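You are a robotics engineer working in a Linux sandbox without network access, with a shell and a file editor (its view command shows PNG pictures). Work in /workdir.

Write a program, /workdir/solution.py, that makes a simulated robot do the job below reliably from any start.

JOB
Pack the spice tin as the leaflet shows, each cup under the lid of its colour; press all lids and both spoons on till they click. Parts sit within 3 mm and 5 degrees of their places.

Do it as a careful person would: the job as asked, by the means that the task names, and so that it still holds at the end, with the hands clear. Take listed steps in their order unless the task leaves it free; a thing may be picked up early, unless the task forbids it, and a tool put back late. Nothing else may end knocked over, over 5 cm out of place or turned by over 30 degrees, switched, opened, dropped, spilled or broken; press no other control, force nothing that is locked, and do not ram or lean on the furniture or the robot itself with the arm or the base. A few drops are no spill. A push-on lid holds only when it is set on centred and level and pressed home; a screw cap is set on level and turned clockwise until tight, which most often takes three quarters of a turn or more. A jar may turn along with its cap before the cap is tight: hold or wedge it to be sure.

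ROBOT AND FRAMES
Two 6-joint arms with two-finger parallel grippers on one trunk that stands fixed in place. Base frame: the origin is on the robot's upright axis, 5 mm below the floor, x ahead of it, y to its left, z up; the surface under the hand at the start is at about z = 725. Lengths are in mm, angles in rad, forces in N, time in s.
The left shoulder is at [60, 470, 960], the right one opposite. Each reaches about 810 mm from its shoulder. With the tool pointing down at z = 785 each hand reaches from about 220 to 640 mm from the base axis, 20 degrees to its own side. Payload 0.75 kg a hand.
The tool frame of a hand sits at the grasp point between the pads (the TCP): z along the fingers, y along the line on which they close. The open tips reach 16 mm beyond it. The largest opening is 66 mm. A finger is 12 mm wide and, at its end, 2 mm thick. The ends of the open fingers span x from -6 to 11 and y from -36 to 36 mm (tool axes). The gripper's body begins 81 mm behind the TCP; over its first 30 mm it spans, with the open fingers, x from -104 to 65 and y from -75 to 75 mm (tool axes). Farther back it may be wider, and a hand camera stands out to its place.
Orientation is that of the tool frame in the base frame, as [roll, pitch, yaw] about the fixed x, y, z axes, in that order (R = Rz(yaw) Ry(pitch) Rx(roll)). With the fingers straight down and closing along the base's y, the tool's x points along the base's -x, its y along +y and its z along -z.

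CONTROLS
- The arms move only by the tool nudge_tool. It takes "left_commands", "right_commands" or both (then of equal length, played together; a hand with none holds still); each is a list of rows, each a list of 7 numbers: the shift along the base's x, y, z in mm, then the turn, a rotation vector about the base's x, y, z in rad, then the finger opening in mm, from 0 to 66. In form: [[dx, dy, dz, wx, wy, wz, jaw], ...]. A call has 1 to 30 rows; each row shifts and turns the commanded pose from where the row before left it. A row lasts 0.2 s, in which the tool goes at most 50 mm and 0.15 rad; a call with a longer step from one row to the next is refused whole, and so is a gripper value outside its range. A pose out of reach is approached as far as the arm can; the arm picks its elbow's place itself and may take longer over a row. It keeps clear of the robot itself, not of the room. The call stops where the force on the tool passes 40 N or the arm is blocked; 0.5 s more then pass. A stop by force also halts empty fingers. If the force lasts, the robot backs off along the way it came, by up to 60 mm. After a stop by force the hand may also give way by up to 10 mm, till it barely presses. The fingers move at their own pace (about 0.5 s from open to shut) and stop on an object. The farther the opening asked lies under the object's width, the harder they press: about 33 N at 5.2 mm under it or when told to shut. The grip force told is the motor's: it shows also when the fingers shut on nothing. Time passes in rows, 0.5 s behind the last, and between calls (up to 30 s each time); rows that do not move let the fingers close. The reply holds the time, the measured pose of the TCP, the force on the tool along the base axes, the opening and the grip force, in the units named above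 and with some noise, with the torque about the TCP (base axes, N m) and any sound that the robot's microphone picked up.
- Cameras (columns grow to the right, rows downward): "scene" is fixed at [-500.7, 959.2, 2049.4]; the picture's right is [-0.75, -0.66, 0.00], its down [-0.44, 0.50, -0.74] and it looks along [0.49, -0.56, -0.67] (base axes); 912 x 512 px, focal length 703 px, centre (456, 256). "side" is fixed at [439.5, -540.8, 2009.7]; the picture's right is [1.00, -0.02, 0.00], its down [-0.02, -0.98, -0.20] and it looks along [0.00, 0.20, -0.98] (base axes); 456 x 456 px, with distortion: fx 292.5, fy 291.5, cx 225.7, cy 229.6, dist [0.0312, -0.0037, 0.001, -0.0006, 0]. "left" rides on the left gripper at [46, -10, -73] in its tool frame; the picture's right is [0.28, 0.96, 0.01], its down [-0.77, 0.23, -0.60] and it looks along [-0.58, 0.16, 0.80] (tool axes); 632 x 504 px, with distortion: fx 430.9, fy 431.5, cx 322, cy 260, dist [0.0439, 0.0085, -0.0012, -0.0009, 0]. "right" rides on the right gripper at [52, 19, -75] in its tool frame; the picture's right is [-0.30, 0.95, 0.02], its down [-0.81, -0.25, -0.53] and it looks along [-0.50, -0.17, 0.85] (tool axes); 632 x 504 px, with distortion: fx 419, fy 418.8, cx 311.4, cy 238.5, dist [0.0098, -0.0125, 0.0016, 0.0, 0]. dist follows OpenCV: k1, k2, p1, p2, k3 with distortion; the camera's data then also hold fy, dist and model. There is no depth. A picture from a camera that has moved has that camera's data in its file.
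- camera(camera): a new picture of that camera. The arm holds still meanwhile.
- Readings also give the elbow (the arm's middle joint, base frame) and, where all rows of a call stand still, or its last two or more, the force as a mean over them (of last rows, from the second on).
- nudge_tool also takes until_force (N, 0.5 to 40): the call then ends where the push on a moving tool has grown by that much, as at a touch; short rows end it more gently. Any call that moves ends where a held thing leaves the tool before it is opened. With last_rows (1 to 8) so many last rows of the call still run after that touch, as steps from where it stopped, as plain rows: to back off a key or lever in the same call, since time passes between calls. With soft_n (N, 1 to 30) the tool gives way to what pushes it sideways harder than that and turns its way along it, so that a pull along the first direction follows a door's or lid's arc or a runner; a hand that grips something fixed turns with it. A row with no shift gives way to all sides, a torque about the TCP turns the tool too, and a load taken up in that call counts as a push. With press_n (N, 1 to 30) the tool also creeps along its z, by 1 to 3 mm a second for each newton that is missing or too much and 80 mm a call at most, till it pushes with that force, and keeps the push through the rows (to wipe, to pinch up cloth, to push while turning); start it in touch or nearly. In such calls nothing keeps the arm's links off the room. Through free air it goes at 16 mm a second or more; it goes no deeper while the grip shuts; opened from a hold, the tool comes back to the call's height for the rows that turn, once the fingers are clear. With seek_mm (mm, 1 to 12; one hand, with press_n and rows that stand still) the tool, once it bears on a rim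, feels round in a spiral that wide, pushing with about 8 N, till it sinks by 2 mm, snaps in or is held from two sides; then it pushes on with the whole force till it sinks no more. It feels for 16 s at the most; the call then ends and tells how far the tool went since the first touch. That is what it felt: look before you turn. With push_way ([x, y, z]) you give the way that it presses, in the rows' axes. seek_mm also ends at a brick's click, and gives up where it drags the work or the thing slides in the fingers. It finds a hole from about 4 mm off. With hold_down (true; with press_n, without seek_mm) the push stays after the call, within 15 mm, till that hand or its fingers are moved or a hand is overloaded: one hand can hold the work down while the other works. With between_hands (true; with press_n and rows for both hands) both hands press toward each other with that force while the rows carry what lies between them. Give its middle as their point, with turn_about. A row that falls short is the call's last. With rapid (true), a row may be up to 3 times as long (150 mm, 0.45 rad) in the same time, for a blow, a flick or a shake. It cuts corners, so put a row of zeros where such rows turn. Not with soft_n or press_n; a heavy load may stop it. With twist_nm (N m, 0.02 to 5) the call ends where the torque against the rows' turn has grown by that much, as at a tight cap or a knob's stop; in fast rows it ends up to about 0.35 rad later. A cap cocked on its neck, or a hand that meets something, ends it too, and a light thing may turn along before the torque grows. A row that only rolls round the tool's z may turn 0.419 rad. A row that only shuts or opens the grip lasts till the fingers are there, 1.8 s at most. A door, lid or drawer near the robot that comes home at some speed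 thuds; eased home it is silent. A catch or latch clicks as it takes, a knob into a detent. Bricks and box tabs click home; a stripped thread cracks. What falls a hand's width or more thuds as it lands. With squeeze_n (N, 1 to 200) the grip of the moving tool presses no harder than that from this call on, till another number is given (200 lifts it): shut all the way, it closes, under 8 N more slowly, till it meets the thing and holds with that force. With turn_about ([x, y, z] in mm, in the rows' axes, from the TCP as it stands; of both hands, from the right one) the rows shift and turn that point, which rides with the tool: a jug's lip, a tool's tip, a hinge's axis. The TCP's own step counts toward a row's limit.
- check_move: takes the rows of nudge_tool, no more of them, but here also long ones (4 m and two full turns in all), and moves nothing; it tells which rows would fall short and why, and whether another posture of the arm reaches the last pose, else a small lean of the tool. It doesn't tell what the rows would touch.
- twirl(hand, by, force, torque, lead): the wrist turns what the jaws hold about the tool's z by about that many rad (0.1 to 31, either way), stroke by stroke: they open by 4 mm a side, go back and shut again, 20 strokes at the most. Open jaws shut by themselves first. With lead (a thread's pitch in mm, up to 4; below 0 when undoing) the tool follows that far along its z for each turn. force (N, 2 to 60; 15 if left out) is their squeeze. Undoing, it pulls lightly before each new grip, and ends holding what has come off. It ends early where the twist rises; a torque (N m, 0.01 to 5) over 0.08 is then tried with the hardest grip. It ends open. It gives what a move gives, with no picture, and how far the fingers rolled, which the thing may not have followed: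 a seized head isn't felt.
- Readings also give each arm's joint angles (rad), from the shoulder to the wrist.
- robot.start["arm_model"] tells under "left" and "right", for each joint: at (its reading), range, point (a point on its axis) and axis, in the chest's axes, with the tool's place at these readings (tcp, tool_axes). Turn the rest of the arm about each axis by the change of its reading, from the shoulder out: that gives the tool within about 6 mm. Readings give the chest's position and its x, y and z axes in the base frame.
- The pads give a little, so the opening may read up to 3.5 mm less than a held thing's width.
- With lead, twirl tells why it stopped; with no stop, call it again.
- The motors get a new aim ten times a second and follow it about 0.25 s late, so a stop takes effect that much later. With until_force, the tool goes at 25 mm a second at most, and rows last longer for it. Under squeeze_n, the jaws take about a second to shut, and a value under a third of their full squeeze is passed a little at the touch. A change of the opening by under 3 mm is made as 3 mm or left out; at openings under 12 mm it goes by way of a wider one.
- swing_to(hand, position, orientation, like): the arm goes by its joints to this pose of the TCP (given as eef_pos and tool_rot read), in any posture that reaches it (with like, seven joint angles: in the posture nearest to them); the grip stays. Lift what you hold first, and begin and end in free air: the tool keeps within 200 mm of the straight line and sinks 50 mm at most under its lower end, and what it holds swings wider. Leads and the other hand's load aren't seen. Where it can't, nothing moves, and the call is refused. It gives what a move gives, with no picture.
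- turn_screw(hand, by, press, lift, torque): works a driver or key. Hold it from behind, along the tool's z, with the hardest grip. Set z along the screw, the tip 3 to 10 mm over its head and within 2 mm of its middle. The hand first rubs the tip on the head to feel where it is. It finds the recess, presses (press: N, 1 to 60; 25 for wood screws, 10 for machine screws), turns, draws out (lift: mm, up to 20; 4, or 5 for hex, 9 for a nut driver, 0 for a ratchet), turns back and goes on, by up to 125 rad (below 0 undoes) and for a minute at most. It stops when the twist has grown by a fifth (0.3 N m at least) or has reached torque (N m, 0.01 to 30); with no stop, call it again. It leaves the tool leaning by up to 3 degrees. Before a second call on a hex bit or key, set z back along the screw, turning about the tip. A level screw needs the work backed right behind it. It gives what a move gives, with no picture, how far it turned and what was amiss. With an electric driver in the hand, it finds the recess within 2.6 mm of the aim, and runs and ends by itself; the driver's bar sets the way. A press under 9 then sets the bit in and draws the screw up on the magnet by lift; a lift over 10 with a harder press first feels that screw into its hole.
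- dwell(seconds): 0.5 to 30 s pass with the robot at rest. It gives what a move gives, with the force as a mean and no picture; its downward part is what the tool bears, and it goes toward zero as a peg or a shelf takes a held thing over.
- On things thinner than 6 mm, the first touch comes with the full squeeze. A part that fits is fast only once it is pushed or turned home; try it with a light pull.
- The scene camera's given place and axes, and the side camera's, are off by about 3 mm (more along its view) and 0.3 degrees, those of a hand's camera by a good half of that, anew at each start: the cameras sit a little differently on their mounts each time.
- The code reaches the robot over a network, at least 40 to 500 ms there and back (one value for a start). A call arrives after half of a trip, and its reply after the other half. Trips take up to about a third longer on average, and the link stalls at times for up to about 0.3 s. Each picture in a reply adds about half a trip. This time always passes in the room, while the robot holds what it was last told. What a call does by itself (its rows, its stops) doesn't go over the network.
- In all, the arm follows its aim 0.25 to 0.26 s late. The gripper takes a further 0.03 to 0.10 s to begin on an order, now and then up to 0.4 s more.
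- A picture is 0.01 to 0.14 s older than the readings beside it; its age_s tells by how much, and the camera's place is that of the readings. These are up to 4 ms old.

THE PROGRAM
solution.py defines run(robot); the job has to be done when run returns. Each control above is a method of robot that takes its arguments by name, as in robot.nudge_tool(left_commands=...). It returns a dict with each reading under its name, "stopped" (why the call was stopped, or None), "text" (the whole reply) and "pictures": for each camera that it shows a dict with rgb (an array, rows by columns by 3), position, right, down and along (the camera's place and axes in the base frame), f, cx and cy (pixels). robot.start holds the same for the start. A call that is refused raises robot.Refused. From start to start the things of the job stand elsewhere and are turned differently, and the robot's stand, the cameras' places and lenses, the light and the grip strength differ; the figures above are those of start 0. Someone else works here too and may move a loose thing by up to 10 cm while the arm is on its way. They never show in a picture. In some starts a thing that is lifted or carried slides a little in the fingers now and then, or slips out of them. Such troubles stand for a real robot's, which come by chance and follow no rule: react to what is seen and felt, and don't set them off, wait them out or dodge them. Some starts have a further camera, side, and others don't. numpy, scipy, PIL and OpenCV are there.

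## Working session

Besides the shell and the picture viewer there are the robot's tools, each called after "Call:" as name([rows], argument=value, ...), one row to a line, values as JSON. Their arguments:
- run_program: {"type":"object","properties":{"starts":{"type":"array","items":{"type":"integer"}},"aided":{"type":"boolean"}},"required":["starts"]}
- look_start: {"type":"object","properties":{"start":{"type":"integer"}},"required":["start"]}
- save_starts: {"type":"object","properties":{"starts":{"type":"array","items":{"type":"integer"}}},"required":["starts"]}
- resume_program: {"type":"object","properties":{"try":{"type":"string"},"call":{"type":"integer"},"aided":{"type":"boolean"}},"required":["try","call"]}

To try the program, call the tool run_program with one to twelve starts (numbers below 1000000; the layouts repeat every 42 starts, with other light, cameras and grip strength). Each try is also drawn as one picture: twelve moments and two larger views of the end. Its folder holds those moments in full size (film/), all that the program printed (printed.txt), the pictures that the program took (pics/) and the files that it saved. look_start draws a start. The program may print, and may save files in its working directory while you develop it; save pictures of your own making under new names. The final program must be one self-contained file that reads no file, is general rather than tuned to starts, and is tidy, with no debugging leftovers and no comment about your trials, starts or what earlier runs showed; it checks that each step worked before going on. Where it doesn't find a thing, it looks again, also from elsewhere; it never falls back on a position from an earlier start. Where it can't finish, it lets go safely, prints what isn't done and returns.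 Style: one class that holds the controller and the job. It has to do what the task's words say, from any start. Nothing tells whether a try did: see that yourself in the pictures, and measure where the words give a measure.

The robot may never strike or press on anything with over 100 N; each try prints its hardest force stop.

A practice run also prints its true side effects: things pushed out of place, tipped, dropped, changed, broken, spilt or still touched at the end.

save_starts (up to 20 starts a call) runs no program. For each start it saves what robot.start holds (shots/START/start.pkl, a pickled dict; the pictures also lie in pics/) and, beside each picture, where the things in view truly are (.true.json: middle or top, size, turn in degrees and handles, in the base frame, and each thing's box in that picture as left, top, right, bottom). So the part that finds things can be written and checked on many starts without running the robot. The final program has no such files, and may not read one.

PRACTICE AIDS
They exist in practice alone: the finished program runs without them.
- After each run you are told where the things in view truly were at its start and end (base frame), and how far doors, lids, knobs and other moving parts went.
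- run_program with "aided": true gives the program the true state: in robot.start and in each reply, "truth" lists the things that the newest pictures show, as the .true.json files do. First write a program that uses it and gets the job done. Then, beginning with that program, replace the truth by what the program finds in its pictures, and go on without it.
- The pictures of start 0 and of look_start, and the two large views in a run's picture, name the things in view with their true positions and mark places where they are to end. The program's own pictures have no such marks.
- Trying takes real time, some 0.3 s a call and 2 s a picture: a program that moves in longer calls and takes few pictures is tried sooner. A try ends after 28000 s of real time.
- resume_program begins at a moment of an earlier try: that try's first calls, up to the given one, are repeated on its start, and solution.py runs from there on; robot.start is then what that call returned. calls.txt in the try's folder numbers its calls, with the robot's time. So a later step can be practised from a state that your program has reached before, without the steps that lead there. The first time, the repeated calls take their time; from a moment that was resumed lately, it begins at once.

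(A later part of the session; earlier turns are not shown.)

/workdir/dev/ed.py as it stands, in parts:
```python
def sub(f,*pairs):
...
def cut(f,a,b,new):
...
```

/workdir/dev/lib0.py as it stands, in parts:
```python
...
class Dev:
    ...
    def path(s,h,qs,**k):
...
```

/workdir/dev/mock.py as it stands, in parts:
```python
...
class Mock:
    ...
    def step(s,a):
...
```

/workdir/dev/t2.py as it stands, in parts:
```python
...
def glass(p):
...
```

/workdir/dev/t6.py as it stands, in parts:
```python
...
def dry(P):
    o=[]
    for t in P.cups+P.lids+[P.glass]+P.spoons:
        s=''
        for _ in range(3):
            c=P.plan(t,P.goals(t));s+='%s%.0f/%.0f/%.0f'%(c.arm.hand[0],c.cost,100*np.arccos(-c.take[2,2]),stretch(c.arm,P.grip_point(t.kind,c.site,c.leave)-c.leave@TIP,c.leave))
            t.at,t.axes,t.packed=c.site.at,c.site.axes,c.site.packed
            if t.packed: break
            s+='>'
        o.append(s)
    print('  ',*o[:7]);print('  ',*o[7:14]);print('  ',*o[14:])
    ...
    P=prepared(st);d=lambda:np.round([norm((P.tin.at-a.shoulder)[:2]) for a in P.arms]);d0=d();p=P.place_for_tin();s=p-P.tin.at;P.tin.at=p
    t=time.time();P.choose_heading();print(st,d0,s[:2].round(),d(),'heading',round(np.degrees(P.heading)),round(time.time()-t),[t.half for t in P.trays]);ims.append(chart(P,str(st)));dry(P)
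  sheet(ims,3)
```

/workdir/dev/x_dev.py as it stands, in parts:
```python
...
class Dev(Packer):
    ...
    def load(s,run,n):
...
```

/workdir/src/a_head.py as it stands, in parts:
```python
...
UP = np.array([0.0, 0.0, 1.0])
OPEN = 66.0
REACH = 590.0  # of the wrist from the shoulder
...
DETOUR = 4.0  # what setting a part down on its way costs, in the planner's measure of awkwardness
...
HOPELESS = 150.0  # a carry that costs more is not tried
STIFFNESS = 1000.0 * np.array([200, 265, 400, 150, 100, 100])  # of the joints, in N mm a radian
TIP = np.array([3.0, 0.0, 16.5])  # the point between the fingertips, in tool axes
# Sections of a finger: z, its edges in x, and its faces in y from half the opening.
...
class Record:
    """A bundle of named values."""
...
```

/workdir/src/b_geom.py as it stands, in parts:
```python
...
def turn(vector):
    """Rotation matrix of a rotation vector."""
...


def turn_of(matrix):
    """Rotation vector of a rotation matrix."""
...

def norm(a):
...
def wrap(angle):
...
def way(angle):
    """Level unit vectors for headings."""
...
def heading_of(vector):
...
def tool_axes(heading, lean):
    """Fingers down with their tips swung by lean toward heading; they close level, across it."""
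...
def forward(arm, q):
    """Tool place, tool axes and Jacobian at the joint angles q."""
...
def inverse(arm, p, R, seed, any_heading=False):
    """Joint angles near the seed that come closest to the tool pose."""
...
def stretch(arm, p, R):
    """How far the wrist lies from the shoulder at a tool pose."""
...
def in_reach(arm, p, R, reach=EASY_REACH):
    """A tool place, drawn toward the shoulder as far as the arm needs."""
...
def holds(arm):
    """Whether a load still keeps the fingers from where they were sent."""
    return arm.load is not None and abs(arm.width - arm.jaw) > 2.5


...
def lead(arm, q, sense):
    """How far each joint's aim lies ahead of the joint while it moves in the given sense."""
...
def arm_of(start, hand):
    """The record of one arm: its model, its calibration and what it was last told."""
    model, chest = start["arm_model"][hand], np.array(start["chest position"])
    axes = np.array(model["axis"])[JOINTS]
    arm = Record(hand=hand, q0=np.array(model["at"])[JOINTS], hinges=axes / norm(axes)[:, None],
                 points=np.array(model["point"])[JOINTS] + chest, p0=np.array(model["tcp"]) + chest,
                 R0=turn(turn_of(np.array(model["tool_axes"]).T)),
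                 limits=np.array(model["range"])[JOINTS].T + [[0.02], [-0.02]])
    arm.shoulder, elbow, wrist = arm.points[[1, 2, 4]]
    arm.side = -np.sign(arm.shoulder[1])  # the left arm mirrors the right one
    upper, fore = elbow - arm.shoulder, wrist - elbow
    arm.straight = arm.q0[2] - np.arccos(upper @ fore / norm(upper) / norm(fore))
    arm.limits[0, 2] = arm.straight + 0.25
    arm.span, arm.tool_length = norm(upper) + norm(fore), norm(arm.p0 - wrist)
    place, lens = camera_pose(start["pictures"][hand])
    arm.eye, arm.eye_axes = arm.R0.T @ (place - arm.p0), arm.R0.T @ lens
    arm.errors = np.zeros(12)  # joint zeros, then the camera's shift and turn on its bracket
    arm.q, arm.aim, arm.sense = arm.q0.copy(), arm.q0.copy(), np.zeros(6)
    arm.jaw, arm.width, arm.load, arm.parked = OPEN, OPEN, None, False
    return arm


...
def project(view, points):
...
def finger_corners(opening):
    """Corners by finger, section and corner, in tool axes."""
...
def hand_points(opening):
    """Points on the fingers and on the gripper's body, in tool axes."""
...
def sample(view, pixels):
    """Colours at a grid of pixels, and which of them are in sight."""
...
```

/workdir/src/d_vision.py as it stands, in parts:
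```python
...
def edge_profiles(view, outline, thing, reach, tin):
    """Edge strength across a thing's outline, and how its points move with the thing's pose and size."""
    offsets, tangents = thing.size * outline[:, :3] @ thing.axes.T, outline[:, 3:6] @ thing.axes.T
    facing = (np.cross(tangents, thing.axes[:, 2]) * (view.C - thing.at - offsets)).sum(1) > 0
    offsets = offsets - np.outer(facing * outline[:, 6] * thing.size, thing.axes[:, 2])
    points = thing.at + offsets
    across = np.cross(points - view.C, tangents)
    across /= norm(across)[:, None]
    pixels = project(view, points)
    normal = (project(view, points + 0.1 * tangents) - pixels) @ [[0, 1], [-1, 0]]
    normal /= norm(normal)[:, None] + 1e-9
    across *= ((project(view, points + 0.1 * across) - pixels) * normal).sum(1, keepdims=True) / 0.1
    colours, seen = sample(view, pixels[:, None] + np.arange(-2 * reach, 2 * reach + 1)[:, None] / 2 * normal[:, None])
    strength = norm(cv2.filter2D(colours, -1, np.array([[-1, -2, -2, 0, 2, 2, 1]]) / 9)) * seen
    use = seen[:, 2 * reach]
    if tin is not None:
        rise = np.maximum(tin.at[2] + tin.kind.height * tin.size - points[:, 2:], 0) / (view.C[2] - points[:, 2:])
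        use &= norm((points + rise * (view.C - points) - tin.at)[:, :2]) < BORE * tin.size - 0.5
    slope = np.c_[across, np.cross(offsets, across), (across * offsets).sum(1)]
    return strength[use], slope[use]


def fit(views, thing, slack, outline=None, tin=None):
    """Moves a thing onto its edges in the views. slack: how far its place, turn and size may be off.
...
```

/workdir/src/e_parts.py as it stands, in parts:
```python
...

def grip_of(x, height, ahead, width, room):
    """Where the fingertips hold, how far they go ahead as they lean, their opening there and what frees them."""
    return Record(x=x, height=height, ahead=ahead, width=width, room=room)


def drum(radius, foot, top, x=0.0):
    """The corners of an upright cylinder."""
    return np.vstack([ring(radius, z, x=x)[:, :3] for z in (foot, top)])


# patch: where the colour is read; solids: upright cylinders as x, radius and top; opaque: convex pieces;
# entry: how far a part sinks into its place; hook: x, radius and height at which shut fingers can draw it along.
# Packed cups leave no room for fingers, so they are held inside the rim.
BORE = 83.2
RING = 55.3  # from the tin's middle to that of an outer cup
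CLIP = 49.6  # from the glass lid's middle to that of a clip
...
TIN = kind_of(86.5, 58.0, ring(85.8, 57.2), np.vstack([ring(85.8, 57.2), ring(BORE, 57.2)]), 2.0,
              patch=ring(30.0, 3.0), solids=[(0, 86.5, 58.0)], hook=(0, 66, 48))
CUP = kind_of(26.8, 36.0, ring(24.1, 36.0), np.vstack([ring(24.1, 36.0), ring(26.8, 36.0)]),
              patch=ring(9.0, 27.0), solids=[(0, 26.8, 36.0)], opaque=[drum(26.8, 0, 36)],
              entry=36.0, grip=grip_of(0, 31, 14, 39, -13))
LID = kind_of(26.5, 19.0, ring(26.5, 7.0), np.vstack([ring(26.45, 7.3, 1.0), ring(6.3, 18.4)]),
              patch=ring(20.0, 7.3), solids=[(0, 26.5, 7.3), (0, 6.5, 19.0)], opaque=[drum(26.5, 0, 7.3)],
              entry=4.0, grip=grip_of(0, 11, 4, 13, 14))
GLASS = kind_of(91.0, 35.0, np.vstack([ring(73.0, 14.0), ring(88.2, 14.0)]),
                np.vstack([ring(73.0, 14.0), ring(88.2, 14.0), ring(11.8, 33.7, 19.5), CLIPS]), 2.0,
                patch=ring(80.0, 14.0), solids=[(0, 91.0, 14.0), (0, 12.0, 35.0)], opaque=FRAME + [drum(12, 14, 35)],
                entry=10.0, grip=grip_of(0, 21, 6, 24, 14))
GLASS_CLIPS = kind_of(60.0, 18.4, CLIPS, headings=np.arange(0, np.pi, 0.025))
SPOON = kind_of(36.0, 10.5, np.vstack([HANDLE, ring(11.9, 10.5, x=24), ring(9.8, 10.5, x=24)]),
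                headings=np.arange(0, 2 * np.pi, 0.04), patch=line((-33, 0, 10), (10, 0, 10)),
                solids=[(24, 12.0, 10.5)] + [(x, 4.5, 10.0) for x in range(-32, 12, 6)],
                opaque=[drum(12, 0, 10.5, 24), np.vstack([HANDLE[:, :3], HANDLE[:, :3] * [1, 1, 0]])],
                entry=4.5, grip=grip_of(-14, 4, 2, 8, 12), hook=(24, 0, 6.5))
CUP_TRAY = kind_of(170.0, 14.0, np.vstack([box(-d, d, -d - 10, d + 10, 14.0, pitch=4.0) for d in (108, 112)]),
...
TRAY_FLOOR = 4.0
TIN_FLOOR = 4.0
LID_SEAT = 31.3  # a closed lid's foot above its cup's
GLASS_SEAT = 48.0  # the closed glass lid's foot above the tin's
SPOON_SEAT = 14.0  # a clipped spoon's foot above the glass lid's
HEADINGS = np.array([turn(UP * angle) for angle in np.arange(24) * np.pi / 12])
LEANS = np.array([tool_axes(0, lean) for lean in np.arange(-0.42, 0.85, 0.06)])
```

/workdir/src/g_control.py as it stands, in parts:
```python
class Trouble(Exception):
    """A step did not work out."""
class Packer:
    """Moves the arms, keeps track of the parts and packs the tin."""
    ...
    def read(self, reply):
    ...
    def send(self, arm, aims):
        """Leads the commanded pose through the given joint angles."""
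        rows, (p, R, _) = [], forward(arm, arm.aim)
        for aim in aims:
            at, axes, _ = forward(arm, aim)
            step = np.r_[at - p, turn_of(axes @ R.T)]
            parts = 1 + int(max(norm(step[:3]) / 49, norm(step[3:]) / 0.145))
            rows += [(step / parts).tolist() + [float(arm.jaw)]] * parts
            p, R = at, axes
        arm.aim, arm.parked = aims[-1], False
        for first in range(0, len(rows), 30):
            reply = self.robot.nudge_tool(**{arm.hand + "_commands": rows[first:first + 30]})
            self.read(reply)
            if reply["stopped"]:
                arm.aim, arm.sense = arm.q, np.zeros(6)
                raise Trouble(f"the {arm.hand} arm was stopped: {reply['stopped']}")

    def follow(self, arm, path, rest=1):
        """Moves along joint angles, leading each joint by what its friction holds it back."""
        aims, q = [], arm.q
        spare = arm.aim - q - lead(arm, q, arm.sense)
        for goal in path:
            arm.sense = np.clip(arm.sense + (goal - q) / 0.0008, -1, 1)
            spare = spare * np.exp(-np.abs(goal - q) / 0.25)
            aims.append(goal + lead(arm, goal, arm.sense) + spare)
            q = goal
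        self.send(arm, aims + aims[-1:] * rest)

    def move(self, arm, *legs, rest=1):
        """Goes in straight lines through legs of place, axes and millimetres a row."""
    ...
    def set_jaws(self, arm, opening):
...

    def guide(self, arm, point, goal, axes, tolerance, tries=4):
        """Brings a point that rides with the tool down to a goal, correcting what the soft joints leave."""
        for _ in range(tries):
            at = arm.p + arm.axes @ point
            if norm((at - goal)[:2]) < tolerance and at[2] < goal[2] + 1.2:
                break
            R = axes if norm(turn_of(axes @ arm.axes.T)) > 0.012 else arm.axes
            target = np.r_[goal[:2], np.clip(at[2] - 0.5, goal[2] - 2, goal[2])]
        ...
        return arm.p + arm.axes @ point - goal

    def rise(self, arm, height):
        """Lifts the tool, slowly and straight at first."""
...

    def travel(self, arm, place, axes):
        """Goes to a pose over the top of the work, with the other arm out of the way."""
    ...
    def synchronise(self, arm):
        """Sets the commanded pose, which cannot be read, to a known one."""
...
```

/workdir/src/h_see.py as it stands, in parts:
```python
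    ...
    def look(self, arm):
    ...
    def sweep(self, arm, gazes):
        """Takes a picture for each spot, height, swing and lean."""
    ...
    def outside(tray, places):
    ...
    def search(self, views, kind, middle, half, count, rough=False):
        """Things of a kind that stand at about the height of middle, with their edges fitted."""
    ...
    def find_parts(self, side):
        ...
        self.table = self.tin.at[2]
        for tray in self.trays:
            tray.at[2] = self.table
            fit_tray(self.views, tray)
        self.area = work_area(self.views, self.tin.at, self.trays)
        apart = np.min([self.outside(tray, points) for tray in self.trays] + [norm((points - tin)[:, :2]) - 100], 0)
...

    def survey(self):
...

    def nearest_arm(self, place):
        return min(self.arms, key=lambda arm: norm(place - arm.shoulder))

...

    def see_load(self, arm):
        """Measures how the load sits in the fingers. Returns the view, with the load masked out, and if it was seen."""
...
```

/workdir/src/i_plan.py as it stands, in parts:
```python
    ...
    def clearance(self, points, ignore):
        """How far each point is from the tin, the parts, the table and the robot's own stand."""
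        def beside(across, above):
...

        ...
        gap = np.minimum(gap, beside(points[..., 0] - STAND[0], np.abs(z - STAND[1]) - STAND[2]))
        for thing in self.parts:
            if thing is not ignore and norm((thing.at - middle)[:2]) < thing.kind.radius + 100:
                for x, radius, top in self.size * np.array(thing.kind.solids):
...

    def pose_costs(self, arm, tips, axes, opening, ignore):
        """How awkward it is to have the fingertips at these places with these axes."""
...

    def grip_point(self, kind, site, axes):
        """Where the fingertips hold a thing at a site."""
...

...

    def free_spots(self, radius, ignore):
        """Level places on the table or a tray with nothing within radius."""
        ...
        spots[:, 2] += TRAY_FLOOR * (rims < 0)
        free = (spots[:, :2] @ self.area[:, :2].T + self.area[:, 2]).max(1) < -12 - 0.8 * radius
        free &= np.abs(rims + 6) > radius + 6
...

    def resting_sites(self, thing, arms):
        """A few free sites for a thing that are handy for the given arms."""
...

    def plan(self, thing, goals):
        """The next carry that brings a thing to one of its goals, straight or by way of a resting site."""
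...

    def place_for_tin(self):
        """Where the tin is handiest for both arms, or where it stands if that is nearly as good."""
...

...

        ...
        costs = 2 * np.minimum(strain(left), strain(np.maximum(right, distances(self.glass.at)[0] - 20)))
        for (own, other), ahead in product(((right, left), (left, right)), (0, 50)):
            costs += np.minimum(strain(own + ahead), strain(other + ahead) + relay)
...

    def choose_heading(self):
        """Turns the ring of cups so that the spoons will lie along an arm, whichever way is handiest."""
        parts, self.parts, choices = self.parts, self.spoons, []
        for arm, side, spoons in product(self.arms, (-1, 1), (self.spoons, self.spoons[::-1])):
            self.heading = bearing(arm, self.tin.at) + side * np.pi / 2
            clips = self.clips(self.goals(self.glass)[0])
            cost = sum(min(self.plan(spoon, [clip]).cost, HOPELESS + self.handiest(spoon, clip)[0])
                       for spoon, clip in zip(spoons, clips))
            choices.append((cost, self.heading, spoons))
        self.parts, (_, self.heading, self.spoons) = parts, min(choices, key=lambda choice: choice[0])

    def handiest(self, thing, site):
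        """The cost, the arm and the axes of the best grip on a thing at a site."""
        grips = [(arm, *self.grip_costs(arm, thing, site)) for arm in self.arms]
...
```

View /workdir/v/a.png

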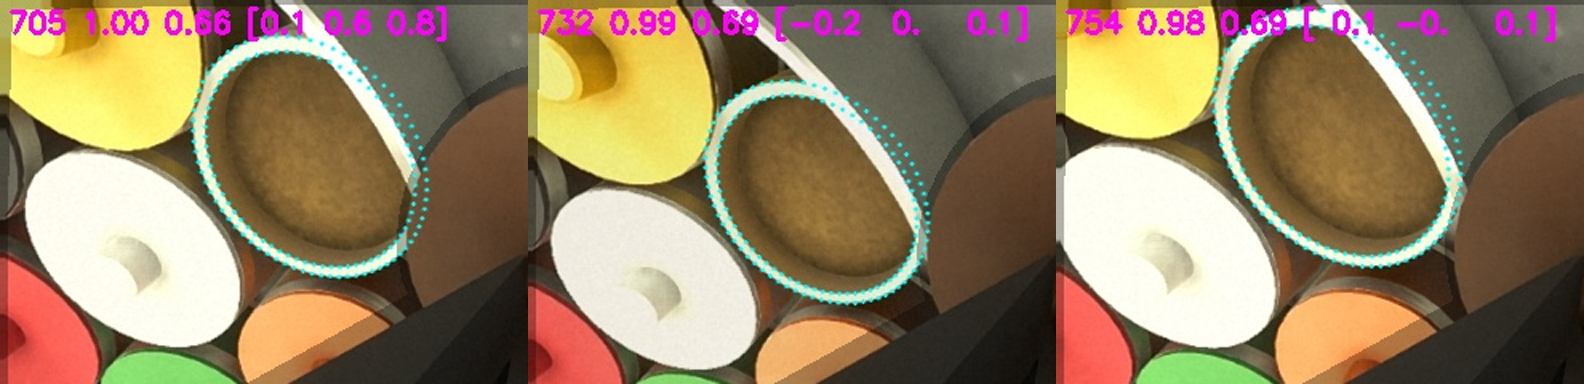

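```bash
cd /workdir; rm -rf dev/src_v1; cp -r src dev/src_v1; python - <<'E'
exec(open('/workdir/dev/ed.py').read())
sub('src/a_head.py',
('TIP = np.array([3.0','PLAY = np.array([1.5, 0.8, 0.8, 3.0, 0.8, 3.0]) / 1000  # how far each joint moves till its friction has built up\nBENDS = np.array([0, 1, 1, 0, 1, 0])  # the joints that bear the arm\'s weight\nTIP = np.array([3.0'))
sub('src/b_geom.py',
('abs(arm.width - arm.jaw) > 2.5','arm.width - arm.jaw > 2.5'),
('    arm.jaw, arm.width, arm.load, arm.parked = OPEN, OPEN, None, False\n',
 '    arm.spare, arm.doubt = np.zeros(6), 3.0  # the lead that the model misses, and how little that is known\n    arm.jaw, arm.width, arm.load, arm.parked = OPEN, OPEN, None, False\n'))
sub('src/d_vision.py',
('''        rise = np.maximum(tin.at[2] + tin.kind.height * tin.size - points[:, 2:], 0) / (view.C[2] - points[:, 2:])
        use &= norm((points + rise * (view.C - points) - tin.at)[:, :2]) < BORE * tin.size - 0.5
''','''        depth = tin.at[2] + TIN.height * tin.size - points[:, 2]
        at_rim = points + (depth / (view.C[2] - points[:, 2]))[:, None] * (view.C - points)
        use &= (depth < 4) | (norm((at_rim - tin.at)[:, :2]) < BORE * tin.size - 0.5)
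'''))
cut('src/e_parts.py','def grip_of(','def drum(','''def grip_of(x, height, ahead, width, room, headings=range(0, 360, 15)):
    """Where the fingertips hold, how far they go ahead as they lean, their opening there and what frees them."""
    return Record(x=x, height=height, ahead=ahead, width=width, room=room,
                  axes=np.array([[tool_axes(heading, lean) for lean in LEANS] for heading in np.radians(headings)]))


''')
sub('src/e_parts.py',
('''# entry: how far a part sinks into its place; hook: x, radius and height at which shut fingers can draw it along.
# Packed cups leave no room for fingers, so they are held inside the rim.
''','''# entry: how far a part sinks into its place; grips: the first one serves to pack it.
LEANS = np.arange(-0.42, 0.85, 0.06)
'''),
(', hook=(0, 66, 48))',')'),
('grip=grip_of(0, 31, 14, 39, -13))','grips=[grip_of(0, 28.5, 4, 53.6, 7)])'),
('grip=grip_of(0, 11, 4, 13, 14))','grips=[grip_of(0, 8, 4, 13, 14)])'),
('grip=grip_of(0, 21, 6, 24, 14))','grips=[grip_of(0, 19, 6, 24, 14)])'),
('entry=4.5, grip=grip_of(-14, 4, 2, 8, 12), hook=(24, 0, 6.5))','entry=4.5, grips=[grip_of(-16.5, 3.5, 2, 8, 12, (0, 180)),\n                                  grip_of(24, 2.5, 3, 23.8, 10, np.r_[-40:41:20, 140:221:20])])'),
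('''HEADINGS = np.array([turn(UP * angle) for angle in np.arange(24) * np.pi / 12])
LEANS = np.array([tool_axes(0, lean) for lean in np.arange(-0.42, 0.85, 0.06)])
''',''))
sub('src/g_control.py',
('arm.aim, arm.sense = arm.q, np.zeros(6)','arm.aim, arm.sense, arm.doubt = arm.q, np.zeros(6), 0.0'),
('''        aims, q = [], arm.q
        spare = arm.aim - q - lead(arm, q, arm.sense)
        for goal in path:
            arm.sense = np.clip(arm.sense + (goal - q) / 0.0008, -1, 1)
            spare = spare * np.exp(-np.abs(goal - q) / 0.25)
            aims.append(goal + lead(arm, goal, arm.sense) + spare)
''','''        aims, q, gain = [], arm.q, arm.doubt / (1 + arm.doubt)
        spare = BENDS * (arm.spare + gain * (arm.aim - q - lead(arm, q, arm.sense) - arm.spare))
        arm.sense, arm.doubt = BENDS * arm.sense, gain + 0.1 + np.abs(path[-1] - q)[:3].max() / 0.06
        for goal in path:
            arm.sense = np.clip(arm.sense + (goal - q) / PLAY, -1, 1)
            arm.spare = spare * np.exp(-np.abs(goal - arm.q) / 0.25)
            aims.append(goal + lead(arm, goal, arm.sense) + arm.spare)
'''))
cut('src/g_control.py','    def guide(','    def rise(','''    def guide(self, arm, point, goal, axes, heights, tolerance):
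        """Lets a point that rides with the tool down by stages, lining it up over a goal on the way.

        It stops where something holds it up. Returns where the point has got to, from the goal.
        """
        miss = arm.p + arm.axes @ point - goal
        for height in heights:
            drop = miss[2] - height
            if drop < 0.7:
                continue
            askew, pace = norm(turn_of(axes @ arm.axes.T)) > 0.025 * tolerance, np.clip(drop / 3, 2, 12)
            if askew or norm(miss[:2]) > tolerance or arm.sense[1] < 1:
                R = axes if askew else arm.axes
                self.move(arm, (goal + UP * height - R @ point, R, pace))
            else:
                p, R, _ = forward(arm, arm.aim)
                depths = np.r_[np.arange(pace, drop, pace), drop, drop]
                self.send(arm, [inverse(arm, p - UP * depth, R, arm.aim) for depth in depths])
            miss = arm.p + arm.axes @ point - goal
            if miss[2] > height + 3.5:
                arm.doubt = 0.0
                break
        return miss

''')

# ---- seeing
cut('src/h_see.py','    def nearest_arm(','    def see_load(','''    def free_arm(self, place):
        """The arm without a load that is nearest to a place."""
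        return min(self.arms, key=lambda arm: (arm.load is not None, norm(place - arm.shoulder)))

    def sightings(self, views, thing, middle, half):
        """Whatever has a thing's shape within half of middle, but for the parts that are known to be there."""
        return [found for found in self.search(views, thing.kind, middle, half, 1 + min(int(half / 15), 9))
                if all(norm(other.at - found.at) > 20 for other in self.parts
                       if other is not thing and other.kind is thing.kind)]

    def has_colour(self, found, thing):
        """Whether the colour of a sighting is nearer to a thing's than to that of any other cup or lid."""
        def apart(other):
            change = found.colour - other.colour
            return norm(change - 0.7 * change.mean())

        rivals = [other for other in self.cups + self.lids if other.kind is thing.kind and not other.packed]
        return apart(thing) <= min([0.45] + [apart(other) for other in rivals])

    def adopt(self, thing, found):
        """Sets a thing on a sighting. The tin takes along what is packed in it."""
        for other in self.parts:
            if thing is self.tin and other.packed:
                other.at = other.at + found.at - thing.at
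        flip = thing.kind is GLASS and found.axes[:, 0] @ thing.axes[:, 0] < 0
        thing.at, thing.axes = found.at, found.axes @ turn(UP * np.pi * flip)

    def locate(self, views, thing):
        """Sets a thing where the views show it, close to where it is thought to be. True if it is there."""
        for found in self.sightings(views, thing, thing.at, 12):
            self.adopt(thing, found)
            return True
        return False

    def find_again(self, views, thing, spot):
        """Sets a thing where the views show it, anywhere around a spot. True if it is there."""
        levels = [self.table] if thing is self.tin else [self.table + 3, self.goals(thing)[0].at[2] + 3]
        found = [found for level in levels for found in self.sightings(views, thing, np.r_[spot[:2], level], 220)
                 if found.score + found.support > 1.05 and (thing is self.tin or self.has_colour(found, thing))]
        if found:
            self.adopt(thing, max(found, key=lambda found: found.score + found.support))
        return bool(found)

    def seek(self, thing):
        """Looks for a thing that is not where it was: near by at first, then all over the work."""
        views, busy = [], [thing] + [arm.load for arm in self.arms]
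        for spot in [thing.at, self.tin.at] + [tray.at for tray in self.trays]:
            views += self.sweep(self.free_arm(spot), [(spot, self.table + 260, swing, 0.1) for swing in (-0.7, 0.7)])
            if self.find_again(views, thing, spot):
                break
        else:
            raise Trouble(f"the {thing.name} was not found")
        for other in self.parts:
            if not (other.packed or other in busy or norm(other.at - spot) > 170 or self.locate(views, other)):
                self.find_again(views, other, spot)

''')

# ---- planning
sub('src/i_plan.py',
('the tin, the parts, the table and','the tin, the trays, the parts, the table and'),
('''        for thing in self.parts:
            if thing is not ignore and norm''','''        for tray in self.trays:
            gap = np.minimum(gap, beside(np.abs(self.outside(tray, points) + 5) - 5, z - self.table - tray.kind.height))
        for thing in self.parts:
            if thing is not ignore and norm'''))
cut('src/i_plan.py','    def grip_point(','    def free_spots(','''    def grip_point(self, grip, site, axes):
        """Where the fingertips hold a thing at a site, with their lowest corner at the grip's height."""
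        lean = axes[..., 2] * [1, 1, 0]
        return (site.at + self.size * (grip.x * site.axes[:, 0] + grip.height * UP)
                + grip.ahead * lean + 5 * norm(lean)[..., None] * UP)

    def grip_costs(self, arm, thing, site):
        """The ways to hold a thing at a site, by heading and lean: their grips, axes and costs."""
        ways = []
        for grip in thing.kind.grips:
            axes = turn(UP * heading_of(site.axes[:, 0])) @ grip.axes
            tips = self.grip_point(grip, site, axes) + UP * (CUP.height + 3 - grip.height) * (thing.kind is CUP and site.packed)
            costs = self.pose_costs(arm, tips, axes, grip.width * self.size + (6 if site is thing else grip.room), thing)
            ways.append(([grip] * len(axes), axes, costs + (np.inf if ways and site.packed else 0)))
        grips, axes, costs = map(np.concatenate, zip(*ways))
        return Record(arm=arm, site=site, grips=grips, axes=axes, costs=costs)

    def opening_for(self, thing, width, tips, axes):
        """The fingertips' place and opening that keep best clear of both a thing and what is around it."""
        def cost(choice):
            opening, shift = choice
            gap = self.clearance(tips + (hand_points(opening) - TIP + [0, shift, 0]) @ axes.T, thing).min()
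            return max(6 - gap, 0) ** 2 + max(6 - (opening - width) / 2 + abs(shift), 0) ** 2 + 0.3 * shift ** 2

        opening, shift = min(product(np.minimum(width + np.arange(6, 15, 2), OPEN), range(-3, 4)), key=cost)
        return tips + shift * axes[:, 1], opening

    @staticmethod
    def best_carry(thing, taking, leaving):
        """The cheapest way to take a thing and to leave it with the same hold on it."""
        total = taking.costs[:, None] + leaving.costs
        if thing.kind in (GLASS, SPOON):
            total[~np.eye(len(total), dtype=bool)] = np.inf
        take, leave, lean = np.unravel_index(total.argmin(), total.shape)
        return Record(cost=total.min(), arm=taking.arm, site=leaving.site, grip=taking.grips[take],
                      take=taking.axes[take, lean], leave=leaving.axes[leave, lean])

    def overhang(self, places):
        """How far places lie beyond the part of the table that is worked on."""
        return (places[:, :2] @ self.area[:, :2].T + self.area[:, 2]).max(1)

''')
sub('src/i_plan.py',('(spots[:, :2] @ self.area[:, :2].T + self.area[:, 2]).max(1) <','self.overhang(spots) <'))
cut('src/i_plan.py','    def plan(','    def place_for_tin(','''    def plan(self, thing):
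        """The next carry that brings a thing to one of its goals, straight or by way of a resting site."""
        takings = [self.grip_costs(arm, thing, thing) for arm in self.arms]
        leavings = [[self.grip_costs(arm, thing, goal) for goal in self.goals(thing)] for arm in self.arms]
        carries = [self.best_carry(thing, taking, leaving) for taking, ends in zip(takings, leavings) for leaving in ends]
        for taking, ends in product(takings, leavings):
            if taking.costs.min() + DETOUR + min(end.costs.min() for end in ends) < min(carry.cost for carry in carries):
                for site in self.resting_sites(thing, (taking.arm, ends[0].arm)):
                    carry = self.best_carry(thing, taking, self.grip_costs(taking.arm, thing, site))
                    onward = self.grip_costs(ends[0].arm, thing, site)
                    carry.cost += DETOUR + min(self.best_carry(thing, onward, end).cost for end in ends)
                    carries.append(carry)
        return min(carries, key=lambda carry: carry.cost)

''')
sub('src/i_plan.py',
('for (own, other), ahead in product(((right, left), (left, right)), (0, 50)):','for own, other, ahead in ((right, left, 50), (right, left, 90), (left, right, 0), (left, right, 50)):'))
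cut('src/i_plan.py','    def choose_heading(',None,'''    def choose_heading(self):
        """Turns the ring of cups, and the clips with it, to where the arms get at them best."""
        things, parts, self.parts = self.cups[1:] + [self.glass] + self.spoons, self.parts, self.spoons
        takings, totals = [[self.grip_costs(arm, thing, thing) for arm in self.arms] for thing in things], {}
        for heading in np.arange(24) * np.pi / 12:
            self.heading, totals[heading] = heading, 0.0
            sites = [self.goals(thing)[0] for thing in things[:-2]]
            for thing, starts, site in zip(things, takings, sites + self.clips(sites[-1])):
                ends = [self.grip_costs(arm, thing, site) for arm in self.arms]
                relay = 1.5 * DETOUR + sum(min(ways.costs.min() for ways in both) for both in (starts, ends))
                totals[heading] += min(HOPELESS, relay, *(self.best_carry(thing, *pair).cost for pair in zip(starts, ends)))
        self.parts, self.heading = parts, min(totals, key=totals.get)
''')
E
cat > src/j_skills.py <<'E'

    # ------------------------------------------------------------ the places in the tin

    def slot(self, index):
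        """Where the foot of a cup belongs."""
        outward = way(self.heading + (index - 1) * np.pi / 3) * (index > 0)
        return self.tin.at + self.size * (UP * TIN_FLOOR + RING * outward)

    def gap_for(self, thing, place):
        """The spot near its place where a cup or a lid best passes its neighbours and the wall."""
        spots, radius = place + np.mgrid[-4:4.1:0.2, -4:4.1:0.2, 0:1].reshape(3, -1).T, thing.kind.radius * self.size
        room = [BORE * self.size - radius - norm((spots - self.tin.at)[:, :2])]
        room += [norm((spots - other.at)[:, :2]) - 2 * radius for other in self.parts if other.packed and other.kind is thing.kind]
        return spots[np.argmin((np.maximum(1.6 - np.array(room), 0) ** 2).sum(0) + 0.2 * norm(spots - place) ** 2)]

    def clips(self, glass):
        """The sites of the two spoons on the glass lid."""
        axes = glass.axes @ turn(UP * np.pi * (glass.axes[:, 1] @ way(self.heading) > 0))
        return [Record(at=glass.at + self.size * axes @ [0, y, SPOON_SEAT], axes=axes, packed=True) for y in (-CLIP, CLIP)]

    def base_of(self, thing):
        """What a part is set on."""
        return self.cups[self.lids.index(thing)] if thing.kind is LID else self.glass if thing.kind is SPOON else self.tin

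    def goals(self, thing):
        """The sites at which a part counts as packed."""
        if thing.kind is SPOON:
            return [clip for clip in self.clips(self.glass)
                    if not any(spoon.packed and norm(spoon.at - clip.at) < 20 for spoon in self.spoons)]
        if thing.kind is GLASS:
            return [Record(at=self.tin.at + UP * GLASS_SEAT * self.size, axes=turn(UP * (self.heading + angle)), packed=True)
                    for angle in (-np.pi / 2, np.pi / 2)]
        place = self.slot(self.cups.index(thing)) if thing.kind is CUP else self.base_of(thing).at + UP * LID_SEAT * self.size
        return [Record(at=self.gap_for(thing, place), axes=np.eye(3), packed=True)]

    def tops(self):
        """What shows of each packed cup: its lid, or else the cup."""
        return [lid if lid.packed else cup for cup, lid in zip(self.cups, self.lids) if cup.packed]

    def see_tin(self, views):
        """Fits the tin with what is packed to close views, as a whole and one by one. Returns the things found."""
        shown = [self.glass] if self.glass.packed else [self.tin] + self.tops()
        outline = np.vstack([np.c_[edges[:, :3] @ thing.axes.T + (thing.at - self.tin.at) / self.size,
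                                   edges[:, 3:6] @ thing.axes.T, edges[:, 6]]
                             for thing in shown for edges in [thing.kind.outline]])
        whole = Record(at=np.r_[self.tin.at[:2], self.table], axes=np.eye(3), size=self.size)
        support, seen = fit(views, whole, [2.5, 2.5, 1, 0, 0, 0, 0], outline, whole)
        if support < 0.55 or seen * len(outline) < 30:
            return []
        self.adopt(self.tin, whole)
        found = [self.tin]
        for thing in shown:
            trial = Record(**vars(thing))
            support, seen = fit(views, trial, [1.3, 1.3, 0, 0, 0, 0.02, 0], tin=whole)
            if support > 0.65 and seen > 0.3:
                thing.at, thing.axes = trial.at, trial.axes
                found.append(thing)
        for cup, lid in zip(self.cups, self.lids):
            if lid.packed:
                cup.at = lid.at - UP * LID_SEAT * self.size
        turns = [wrap(heading_of(cup.at - self.tin.at) - heading_of(self.slot(i) - self.tin.at))
                 for i, cup in enumerate(self.cups) if i and cup.packed]
        self.heading += np.mean(turns or 0)
        return found

    # ------------------------------------------------------------ handling the parts

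    def inspect(self, arm, thing, tips, axes):
        """Finds a thing from a short way back along the fingers."""
        arm.jaw = OPEN
        self.travel(arm, tips - axes @ [-5, 0, 60 + thing.kind.radius], axes)
        self.synchronise(arm)
        views = [self.look(arm)]
        if not (thing in self.see_tin(views) if thing.packed else self.locate(views, thing)):
            before = thing.at
            self.seek(self.tin if thing.packed else thing)
            if norm(thing.at - before) > 5:
                raise Trouble(f"the {thing.name} was moved")
            self.travel(arm, tips - axes @ [-5, 0, 60 + thing.kind.radius], axes)

    def reach_for(self, arm, thing, axes, tips, opening):
        """Brings the fingertips straight down to a place on a thing."""
        top, place, arm.jaw = thing.at[2] + thing.kind.height * self.size - tips[2], tips - axes @ TIP, opening
        self.move(arm, (in_reach(arm, place + UP * (top + 30), axes, REACH), axes, 20), (place + UP * (top + 11), axes, 8))
        miss = self.guide(arm, TIP, tips, axes, (top + 6, top + 2, 3, 0), 1.0)
        if miss[2] > 2 or norm(miss[:2]) > 3:
            self.rise(arm, 40)
            raise Trouble(f"the fingers did not get down to the {thing.name}")

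    def drag_tin(self, goal):
        """Hooks the shut fingers inside the tin's rim and draws it along."""
        tin, onward = self.tin, way(heading_of(goal - self.tin.at))
        hook = self.size * (66 * onward + 48 * UP)
        arm, poses = self.free_arm(tin.at + hook), CUP.grips[0].axes.reshape(-1, 3, 3)
        axes = poses[self.pose_costs(arm, tin.at + hook, poses, 0, tin).argmin()]
        self.inspect(arm, tin, tin.at + hook * UP, axes)
        self.reach_for(arm, tin, axes, tin.at + hook, 0)
        shift = (goal - tin.at) * [1, 1, 0]
        self.move(arm, (arm.p + shift + 9 * onward, axes, 4))
        self.adopt(tin, Record(at=tin.at + shift, axes=tin.axes))
        self.move(arm, (arm.p - 5 * onward + UP * 3, axes, 3), (arm.p + UP * 40, axes, 10))
        self.seek(tin)

    def grasp(self, thing, carry):
        arm, grip, axes, expected = carry.arm, carry.grip, carry.take, thing.axes
        self.inspect(arm, thing, self.grip_point(grip, thing, axes) + axes @ [20, 0, -15] * (thing.kind is SPOON), axes)
        if thing.kind in (GLASS, SPOON):
            change = heading_of((thing.axes @ expected.T)[:, 0])
            if abs(change) > 0.15:
                raise Trouble(f"the {thing.name} has turned")
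            axes = turn(UP * change) @ axes
        width = grip.width * self.size
        self.reach_for(arm, thing, axes, *self.opening_for(thing, width, self.grip_point(grip, thing, axes), axes))
        self.set_jaws(arm, max(width - 9, 0))
        arm.load, arm.grip = thing, grip
        arm.hold_axes, middle = axes.T @ thing.axes, grip.x * self.size * thing.axes[:, 0]
        arm.hold = arm.axes.T @ (thing.at + middle - arm.p) * [1, 0, 1] - arm.axes.T @ middle
        if not holds(arm) or abs(arm.width - width) > 5:
            self.release(arm, thing)
            raise Trouble(f"the fingers missed the {thing.name}")

    def hold_pose(self, arm, site, axes):
        """The tool's axes, near the given ones, at which its load stands as at the site."""
        level = site.axes @ arm.hold_axes.T
        if arm.load.kind in (CUP, LID):
            level = turn(UP * (heading_of(axes[:, 1]) - heading_of(level[:, 1]))) @ level
        return level

    def vantage(self, arm, view, site, place, axes):
        """The tool place near the given one from which a site shows best past the load in the view."""
        base = self.base_of(arm.load)
        edge = base.at + base.size * base.kind.outline[:, :3] @ base.axes.T
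        edge = edge[norm((edge - site.at)[:, :2]) < (55 if base is self.glass else np.inf)]
        places = place + np.mgrid[-130:131:10, -130:131:10, 0:1].reshape(3, -1).T
        seen = sample(view, project(view, (edge - places[:, None]) @ axes @ view.axes.T + view.p))[1].mean(1)
        costs = self.pose_costs(arm, places + axes @ TIP, np.tile(axes, (len(places), 1, 1)), arm.width, arm.load)
        costs = np.minimum(costs, 500) + 0.3 * np.maximum(self.overhang(places + axes @ arm.hold) + 20, 0)
        return places[np.argmax(np.minimum(seen, 0.85) - 0.002 * norm(places - place) - costs / 20)]

    def bring(self, carry):
        """Carries the load over its site. Returns the site as a close look shows it, and the tool's axes for it."""
        arm, site, thing = carry.arm, carry.site, carry.arm.load
        self.rise(arm, 55)
        height = max(self.tin.at[2] + TIN.height * self.size + (50 if thing.kind is SPOON else 22), site.at[2] + 45)
        place = np.r_[site.at[:2], height] - carry.leave @ arm.hold
        if site.packed:
            place = self.vantage(arm, self.see_load(arm)[0], site, place, carry.leave)
        self.travel(arm, place, carry.leave)
        view, seen = self.see_load(arm)
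        if site.packed:
            if not seen:
                raise Trouble(f"the {thing.name} sits askew in the fingers")
            if not self.see_tin([view]):
                before = self.tin.at
                self.seek(self.tin)
                site.at = site.at + self.tin.at - before
                raise Trouble("the tin was moved")
            site = min(self.goals(thing), key=lambda goal: norm(goal.at - site.at) + np.abs(goal.axes - site.axes).sum())
        axes = self.hold_pose(arm, site, carry.leave)
        if stretch(arm, site.at - axes @ arm.hold, axes) > REACH + 3:
            raise Trouble(f"the {thing.name} cannot be set down as it is held")
        inward = (self.tin.at - site.at) * [0.06, 0.06, 0] * (site.packed and thing.kind is not SPOON)
        self.move(arm, (in_reach(arm, np.r_[site.at[:2], height - 8] + inward - axes @ arm.hold, axes, REACH), axes, 15))
        self.guide(arm, arm.hold, site.at + inward * 0.7, axes, [thing.kind.entry * self.size * site.packed + 12], 1.0)
        return site, axes

    def line_up(self, arm, site, axes):
        """Lets the load down till it is just over its site and in line with it. Returns how far it has yet to sink."""
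        entry = arm.load.kind.entry * self.size
        for tolerance in (0.7, 0.9, 1.1, 1.4):
            miss = self.guide(arm, arm.hold, site.at + UP * entry, axes, (9, 6.5, 4, 2), 0.5)
            if norm(miss[:2]) < tolerance and miss[2] < 4:
                return entry
            self.move(arm, (arm.p + UP * 16, axes, 5), (arm.p + UP * 10, axes, 3))
        raise Trouble(f"the {arm.load.name} could not be lined up")

    def sink_cup(self, arm, site, axes):
        """Lowers a cup to the tin's floor or, between others, till the fingertips are just over their rims."""
        cup, entry = arm.load, self.line_up(arm, site, axes)
        before = arm.hold_axes[:, 2]
        if (self.guide(arm, arm.hold, site.at, axes, [entry - 8], 2.0)[2] > entry - 4
                or not self.see_load(arm)[1] or norm(arm.hold_axes[:, 2] - before) > 0.1):
            raise Trouble(f"the {cup.name} caught on its neighbours")
        tips = ((finger_corners(arm.width) - arm.hold) @ axes[2]).min()
        least = (entry + 1 - tips) * (len(self.tops()) > 1)
        self.guide(arm, arm.hold, self.slot(self.cups.index(cup)), axes, least + np.array([9, 6, 3, 0]), 0.6)

    def press(self, arm, point, goal, clicks):
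        """Bears down harder and harder, keeping a point that rides with the tool over the goal, till there is a click."""
        slack, arm.doubt = arm.aim - arm.q, 0.0
        for _ in range(16):
            if self.clicks > clicks or arm.force[2] > 30:
                break
            lever, J = arm.axes @ point, arm.J.copy()
            J[:3] += np.cross(J[3:].T, lever).T
            aside = np.linalg.solve(J, np.r_[0.7 * (goal - arm.p - lever)[:2], 0, 0, 0, 0])
            self.send(arm, [arm.aim + aside - 3 * J[2] / STIFFNESS] * 2)
        self.send(arm, [arm.q + slack] * 2)

    def click_home(self, arm, site, axes):
        clicks = self.clicks
        self.line_up(arm, site, axes)
        self.guide(arm, arm.hold, site.at, axes, [1.0], 2.0)
        self.attempt(self.press, arm, arm.hold, site.at, clicks)
        if self.clicks == clicks:
            raise Trouble(f"the {arm.load.name} did not click")

    def settle(self, arm, tolerance):
        """Eases a cup that is held by its lid to its slot."""
        slot, axes, height = self.slot(self.lids.index(arm.load)), arm.axes, arm.p[2] + 1.5
        for _ in range(5):
            if norm((arm.p + arm.axes @ arm.hold - slot)[:2]) > tolerance:
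                self.move(arm, (np.r_[(slot - axes @ arm.hold)[:2], height], axes, 2))

    def release(self, arm, site):
        thing, arm.load = arm.load, None
        thing.at, thing.axes, thing.packed = np.r_[(arm.p + arm.axes @ arm.hold)[:2], site.at[2]], site.axes, site.packed
        self.set_jaws(arm, arm.grip.width * self.size + arm.grip.room)
        self.rise(arm, 40)

    def put(self, carry):
        arm, thing = carry.arm, carry.arm.load
        site, axes = self.bring(carry)
        if not site.packed:
            if self.guide(arm, arm.hold, site.at, axes, (4, -1), 3.0)[2] > 5:
                raise Trouble(f"something is in the way of the {thing.name}")
        elif thing.kind is CUP:
            self.sink_cup(arm, site, axes)
        else:
            self.click_home(arm, site, axes)
            if thing.kind is LID:
                self.attempt(self.settle, arm, 1.2)
        self.release(arm, site)
E
cat > src/k_job.py <<'E'

    # ------------------------------------------------------------ the job

    def attempt(self, step, *values):
        """Runs a step. False if it met with trouble."""
        try:
            step(*values)
        except Trouble as trouble:
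            self.trouble = trouble
            return False
        return True

    def draw_tin_near(self):
        for _ in range(3):
            place = self.place_for_tin()
            if self.glass.packed or norm(place - self.tin.at) < 8:
                return
            self.attempt(self.drag_tin, place)

    def set_aside(self, arm, back):
        """Puts the load back where it was taken, or else on a free spot."""
        thing = arm.load
        for site in [back.site] + [Record(at=site.at, axes=back.site.axes, packed=False)
                                   for site in self.resting_sites(thing, [arm]) if site.axes[0, 0] == 1]:
            if holds(arm):
                self.attempt(self.put, Record(arm=arm, site=site, leave=back.leave))

    def transfer(self, thing):
        """Brings a part to its place, or a stage nearer to it."""
        self.draw_tin_near()
        carry = self.plan(thing)
        if carry.cost > HOPELESS:
            raise Trouble(f"the {thing.name} cannot be reached")
        arm = carry.arm
        self.grasp(thing, carry)
        back = Record(site=Record(**vars(thing)), leave=arm.axes)
        for _ in range(3):
            if holds(arm):
                self.attempt(self.put, carry)
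        if holds(arm):
            self.set_aside(arm, back)
        if arm.load:
            thing.at, arm.load = np.r_[(arm.p + arm.axes @ arm.hold)[:2], self.table + TRAY_FLOOR], None
            self.attempt(self.rise, arm, 40)
            self.seek(thing)
        elif thing.packed and thing.kind is CUP and thing not in self.review([0.0]) and thing not in self.review():
            thing.packed = False
            self.seek(thing)

    def pack(self, things):
        for thing in things:
            for _ in range(7):
                if not thing.packed:
                    self.attempt(self.transfer, thing)
            if not thing.packed:
                raise self.trouble

    def look_at_tin(self, swings=(-0.4, 0.4)):
        return self.sweep(self.free_arm(self.tin.at), [(self.tin.at, self.table + 175, swing, 0.25) for swing in swings])

    def review(self, swings=(-0.4, 0.4)):
        """Looks the tin over. Returns the things found."""
        found = self.see_tin(self.look_at_tin(swings))
        if not found:
            self.seek(self.tin)
            found = self.see_tin(self.look_at_tin())
        return found

    def straighten(self, lid):
        ways = [self.grip_costs(arm, lid, lid) for arm in self.arms]
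        carry = min((self.best_carry(lid, way, way) for way in ways), key=lambda carry: carry.cost)
        self.grasp(lid, carry)
        self.attempt(self.settle, carry.arm, 0.8)
        self.release(carry.arm, lid)

    def tidy(self):
        """Eases cups that stand off their places back to them."""
        for _ in range(6):
            self.review()
            misses = [norm((cup.at - self.slot(i))[:2]) for i, cup in enumerate(self.cups)]
            if max(misses) < 1.7:
                return
            self.attempt(self.straighten, self.lids[np.argmax(misses)])

    def check_spoons(self):
        views = self.look_at_tin()
        self.see_tin(views)
        for spoon in self.spoons:
            clip = min(self.clips(self.glass), key=lambda clip: norm(clip.at - spoon.at))
            spoon.packed = self.locate(views, spoon) and norm(spoon.at - clip.at) < 3

    def run(self):
        try:
            self.survey()
            self.draw_tin_near()
            self.choose_heading()
            self.pack(self.cups + self.lids)
            self.tidy()
            self.pack([self.glass] + self.spoons)
            self.check_spoons()
            self.pack(self.spoons)
        except Trouble as trouble:
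            left = ", ".join(thing.name for thing in self.parts if not thing.packed)
            print(f"Stopped because {trouble}. Not packed: {left or 'all parts'}.")
        for arm in sorted(self.arms, key=lambda arm: arm.parked):
            self.attempt(self.park, arm)


def run(robot):
    Packer(robot).run()
E
python - <<'E'
exec(open('/workdir/dev/ed.py').read())
sub('dev/t6.py',('P.plan(t,P.goals(t))','P.plan(t)'),('P.grip_point(t.kind,','P.grip_point(c.grip,'),(",[t.half for t in P.trays]",""),
("'%s%.0f/%.0f/%.0f'%(c.arm.hand[0],","'%s%.0f/%.0f/%.0f'%(c.arm.hand[0]+'B'*(c.grip is not t.kind.grips[0]),"))
E
(timeout 560 python dev/t6.py 23 24 9 12 28 19 > /tmp/a.txt 2>&1 &  timeout 560 python dev/t6.py 38 8 10 25 36 11 > /tmp/b.txt 2>&1; wait); cat /tmp/a.txt /tmp/b.txt
```

```text
23 [655. 699.] [-87. -13.] [584. 652.] heading 225 5
   r0/18/549 r0/0/534 r0/12/548 r2/42/552 r2/42/555 r2/36/558 r1/12/552
   l3/48/558 l4/48/565 l7/0/540>r2/42/485 l7/0/540>r2/42/527 l3/48/557 l1/30/544 l2/30/553
   l3/48/559 l2/42/548 l3/48/551
24 [645. 763.] [-85.  28.] [598. 686.] heading 225 4
   r1/24/550 r0/6/537 r1/24/558 r2/48/557 r2/48/554 r3/48/557 r1/24/552
   l7/54/580 l7/12/550>r2/36/475 l7/24/526>r2/36/511 l7/12/550>r2/36/555 l7/54/581 l2/42/555 l3/42/562
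   l6/54/581 l4/48/571 l9/48/582
9 [640. 668.] [-65.  -1.] [595. 626.] heading 285 5
   r1/24/548 r1/18/551 r2/48/557 r2/48/556 r3/48/553 r1/30/555 r0/12/520
   l2/36/555 l6/54/570 l5/48/575 l2/36/551 l1/18/543 l1/18/550 l2/42/551
   l1/42/545 lB6/0/538>l2/30/556 lB932/84/557>r667/78/458>r1/12/539
12 [634. 688.] [-89.   9.] [578. 625.] heading 225 7
   r0/18/543 r0/0/523 r0/18/531 r2/36/556 r2/42/554 r3/48/557 r1/18/545
   l2/36/554 l2/42/552 l5/54/573 l5/48/577 l1/36/547 l1/12/550 l1/18/546
   l2/42/544 l2/30/543 l6/18/585
28 [627. 651.] [-12. -38.] [590. 672.] heading 345 4
   r0/24/543 r2/48/552 r2/48/556 r3/48/552 r1/18/550 r0/18/499 r1/18/551
   l5/48/578 l6/0/547>r2/36/549 l5/48/573 l2/36/549 l2/36/557 l6/54/575 l6/0/547>r2/36/500
   l5/48/579 l10/0/516>l6/48/585 lB119/42/561>r35/72/497
19 [613. 647.] [-24.  -2.] [595. 633.] heading 225 5
   r1/24/548 r0/6/529 r1/18/550 r2/48/558 r2/48/559 r3/48/555 r1/24/556
   l2/42/550 l3/42/558 l7/54/580 l6/54/574 l2/36/557 l1/18/547 l1/18/554
   l2/42/551 lB9/36/528>l1/30/553 l4/36/554
38 [626. 614.] [-65. -33.] [560. 601.] heading 180 8
   r0/12/538 r0/0/532 r0/6/499 r0/6/540 r1/30/544 r1/36/545 r1/30/543
   l1/24/553 l1/18/539 l2/36/553 l3/48/557 l2/42/548 l1/18/547 l1/6/540
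   l1/30/546 l5/12/545 l3/42/549
8 [602. 701.] [-49.  18.] [580. 656.] heading 225 6
   r0/18/545 r0/0/531 r0/12/545 r1/36/556 r2/42/551 r2/36/554 r0/12/548
   l3/48/562 l4/48/570 l8/0/520>r4/48/488 l8/0/520>r4/48/512 l3/48/561 l1/30/548 l2/30/557
   l3/48/563 l6/36/564 l5/48/555
10 [690. 604.] [-58.  51.] [696. 527.] heading 180 8
   r5/18/548>l1/24/480 r5/18/548>l1/24/460 r3/42/561 r5/18/548>l1/24/531 r5/18/548>l1/24/530 r6/42/500>l1/24/513 r5/18/548>l1/24/433
   l1/0/530 l1/0/494 l1/0/544 l1/18/542 l1/12/544 l1/0/520 l1/0/481
   l0/0/531 l70/30/533 l36/12/539
25 [611. 804.] [-52. -20.] [556. 787.] heading 315 5
   r0/6/546 r1/30/541 r1/30/552 r2/36/546 r1/18/545 r0/12/480 r0/12/499
   l9/48/577>r0/6/547 l9/48/577>r1/12/549 l9/48/577>r1/30/552 l9/48/577>r1/24/554 l9/48/577>r0/6/538 l9/48/577>r0/0/505 l8/48/577>r0/0/518
   l16/24/544>r11/60/455 l11/42/541>r1/36/460 l25/0/569>r1/30/496
36 [446. 802.] [0. 0.] [446. 802.] heading 180 5
   r0/0/450 r0/0/403 r0/18/428 r0/12/452 r0/12/520 r0/12/522 r0/12/457
   l6/42/553>r0/0/450 l6/42/553>r0/0/404 l6/42/553>r0/0/402 l6/42/553>r0/0/452 l6/42/553>r0/0/498 l6/42/553>r0/0/499 l6/42/553>r0/0/455
   r1/36/380 r3/48/365 r5/6/495
11 [477. 579.] [0. 0.] [477. 579.] heading 180 12
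   r0/0/480 r0/12/463 r0/12/397 r0/12/443 r0/12/525 r0/24/488 r1/6/517
   l1/18/544 l1/6/548 l2/36/547 l3/42/552 l2/30/548 l0/6/538 l0/0/525
   l0/18/547 lB131/84/358>l1/6/536 lB32/66/396>l1/24/547
```

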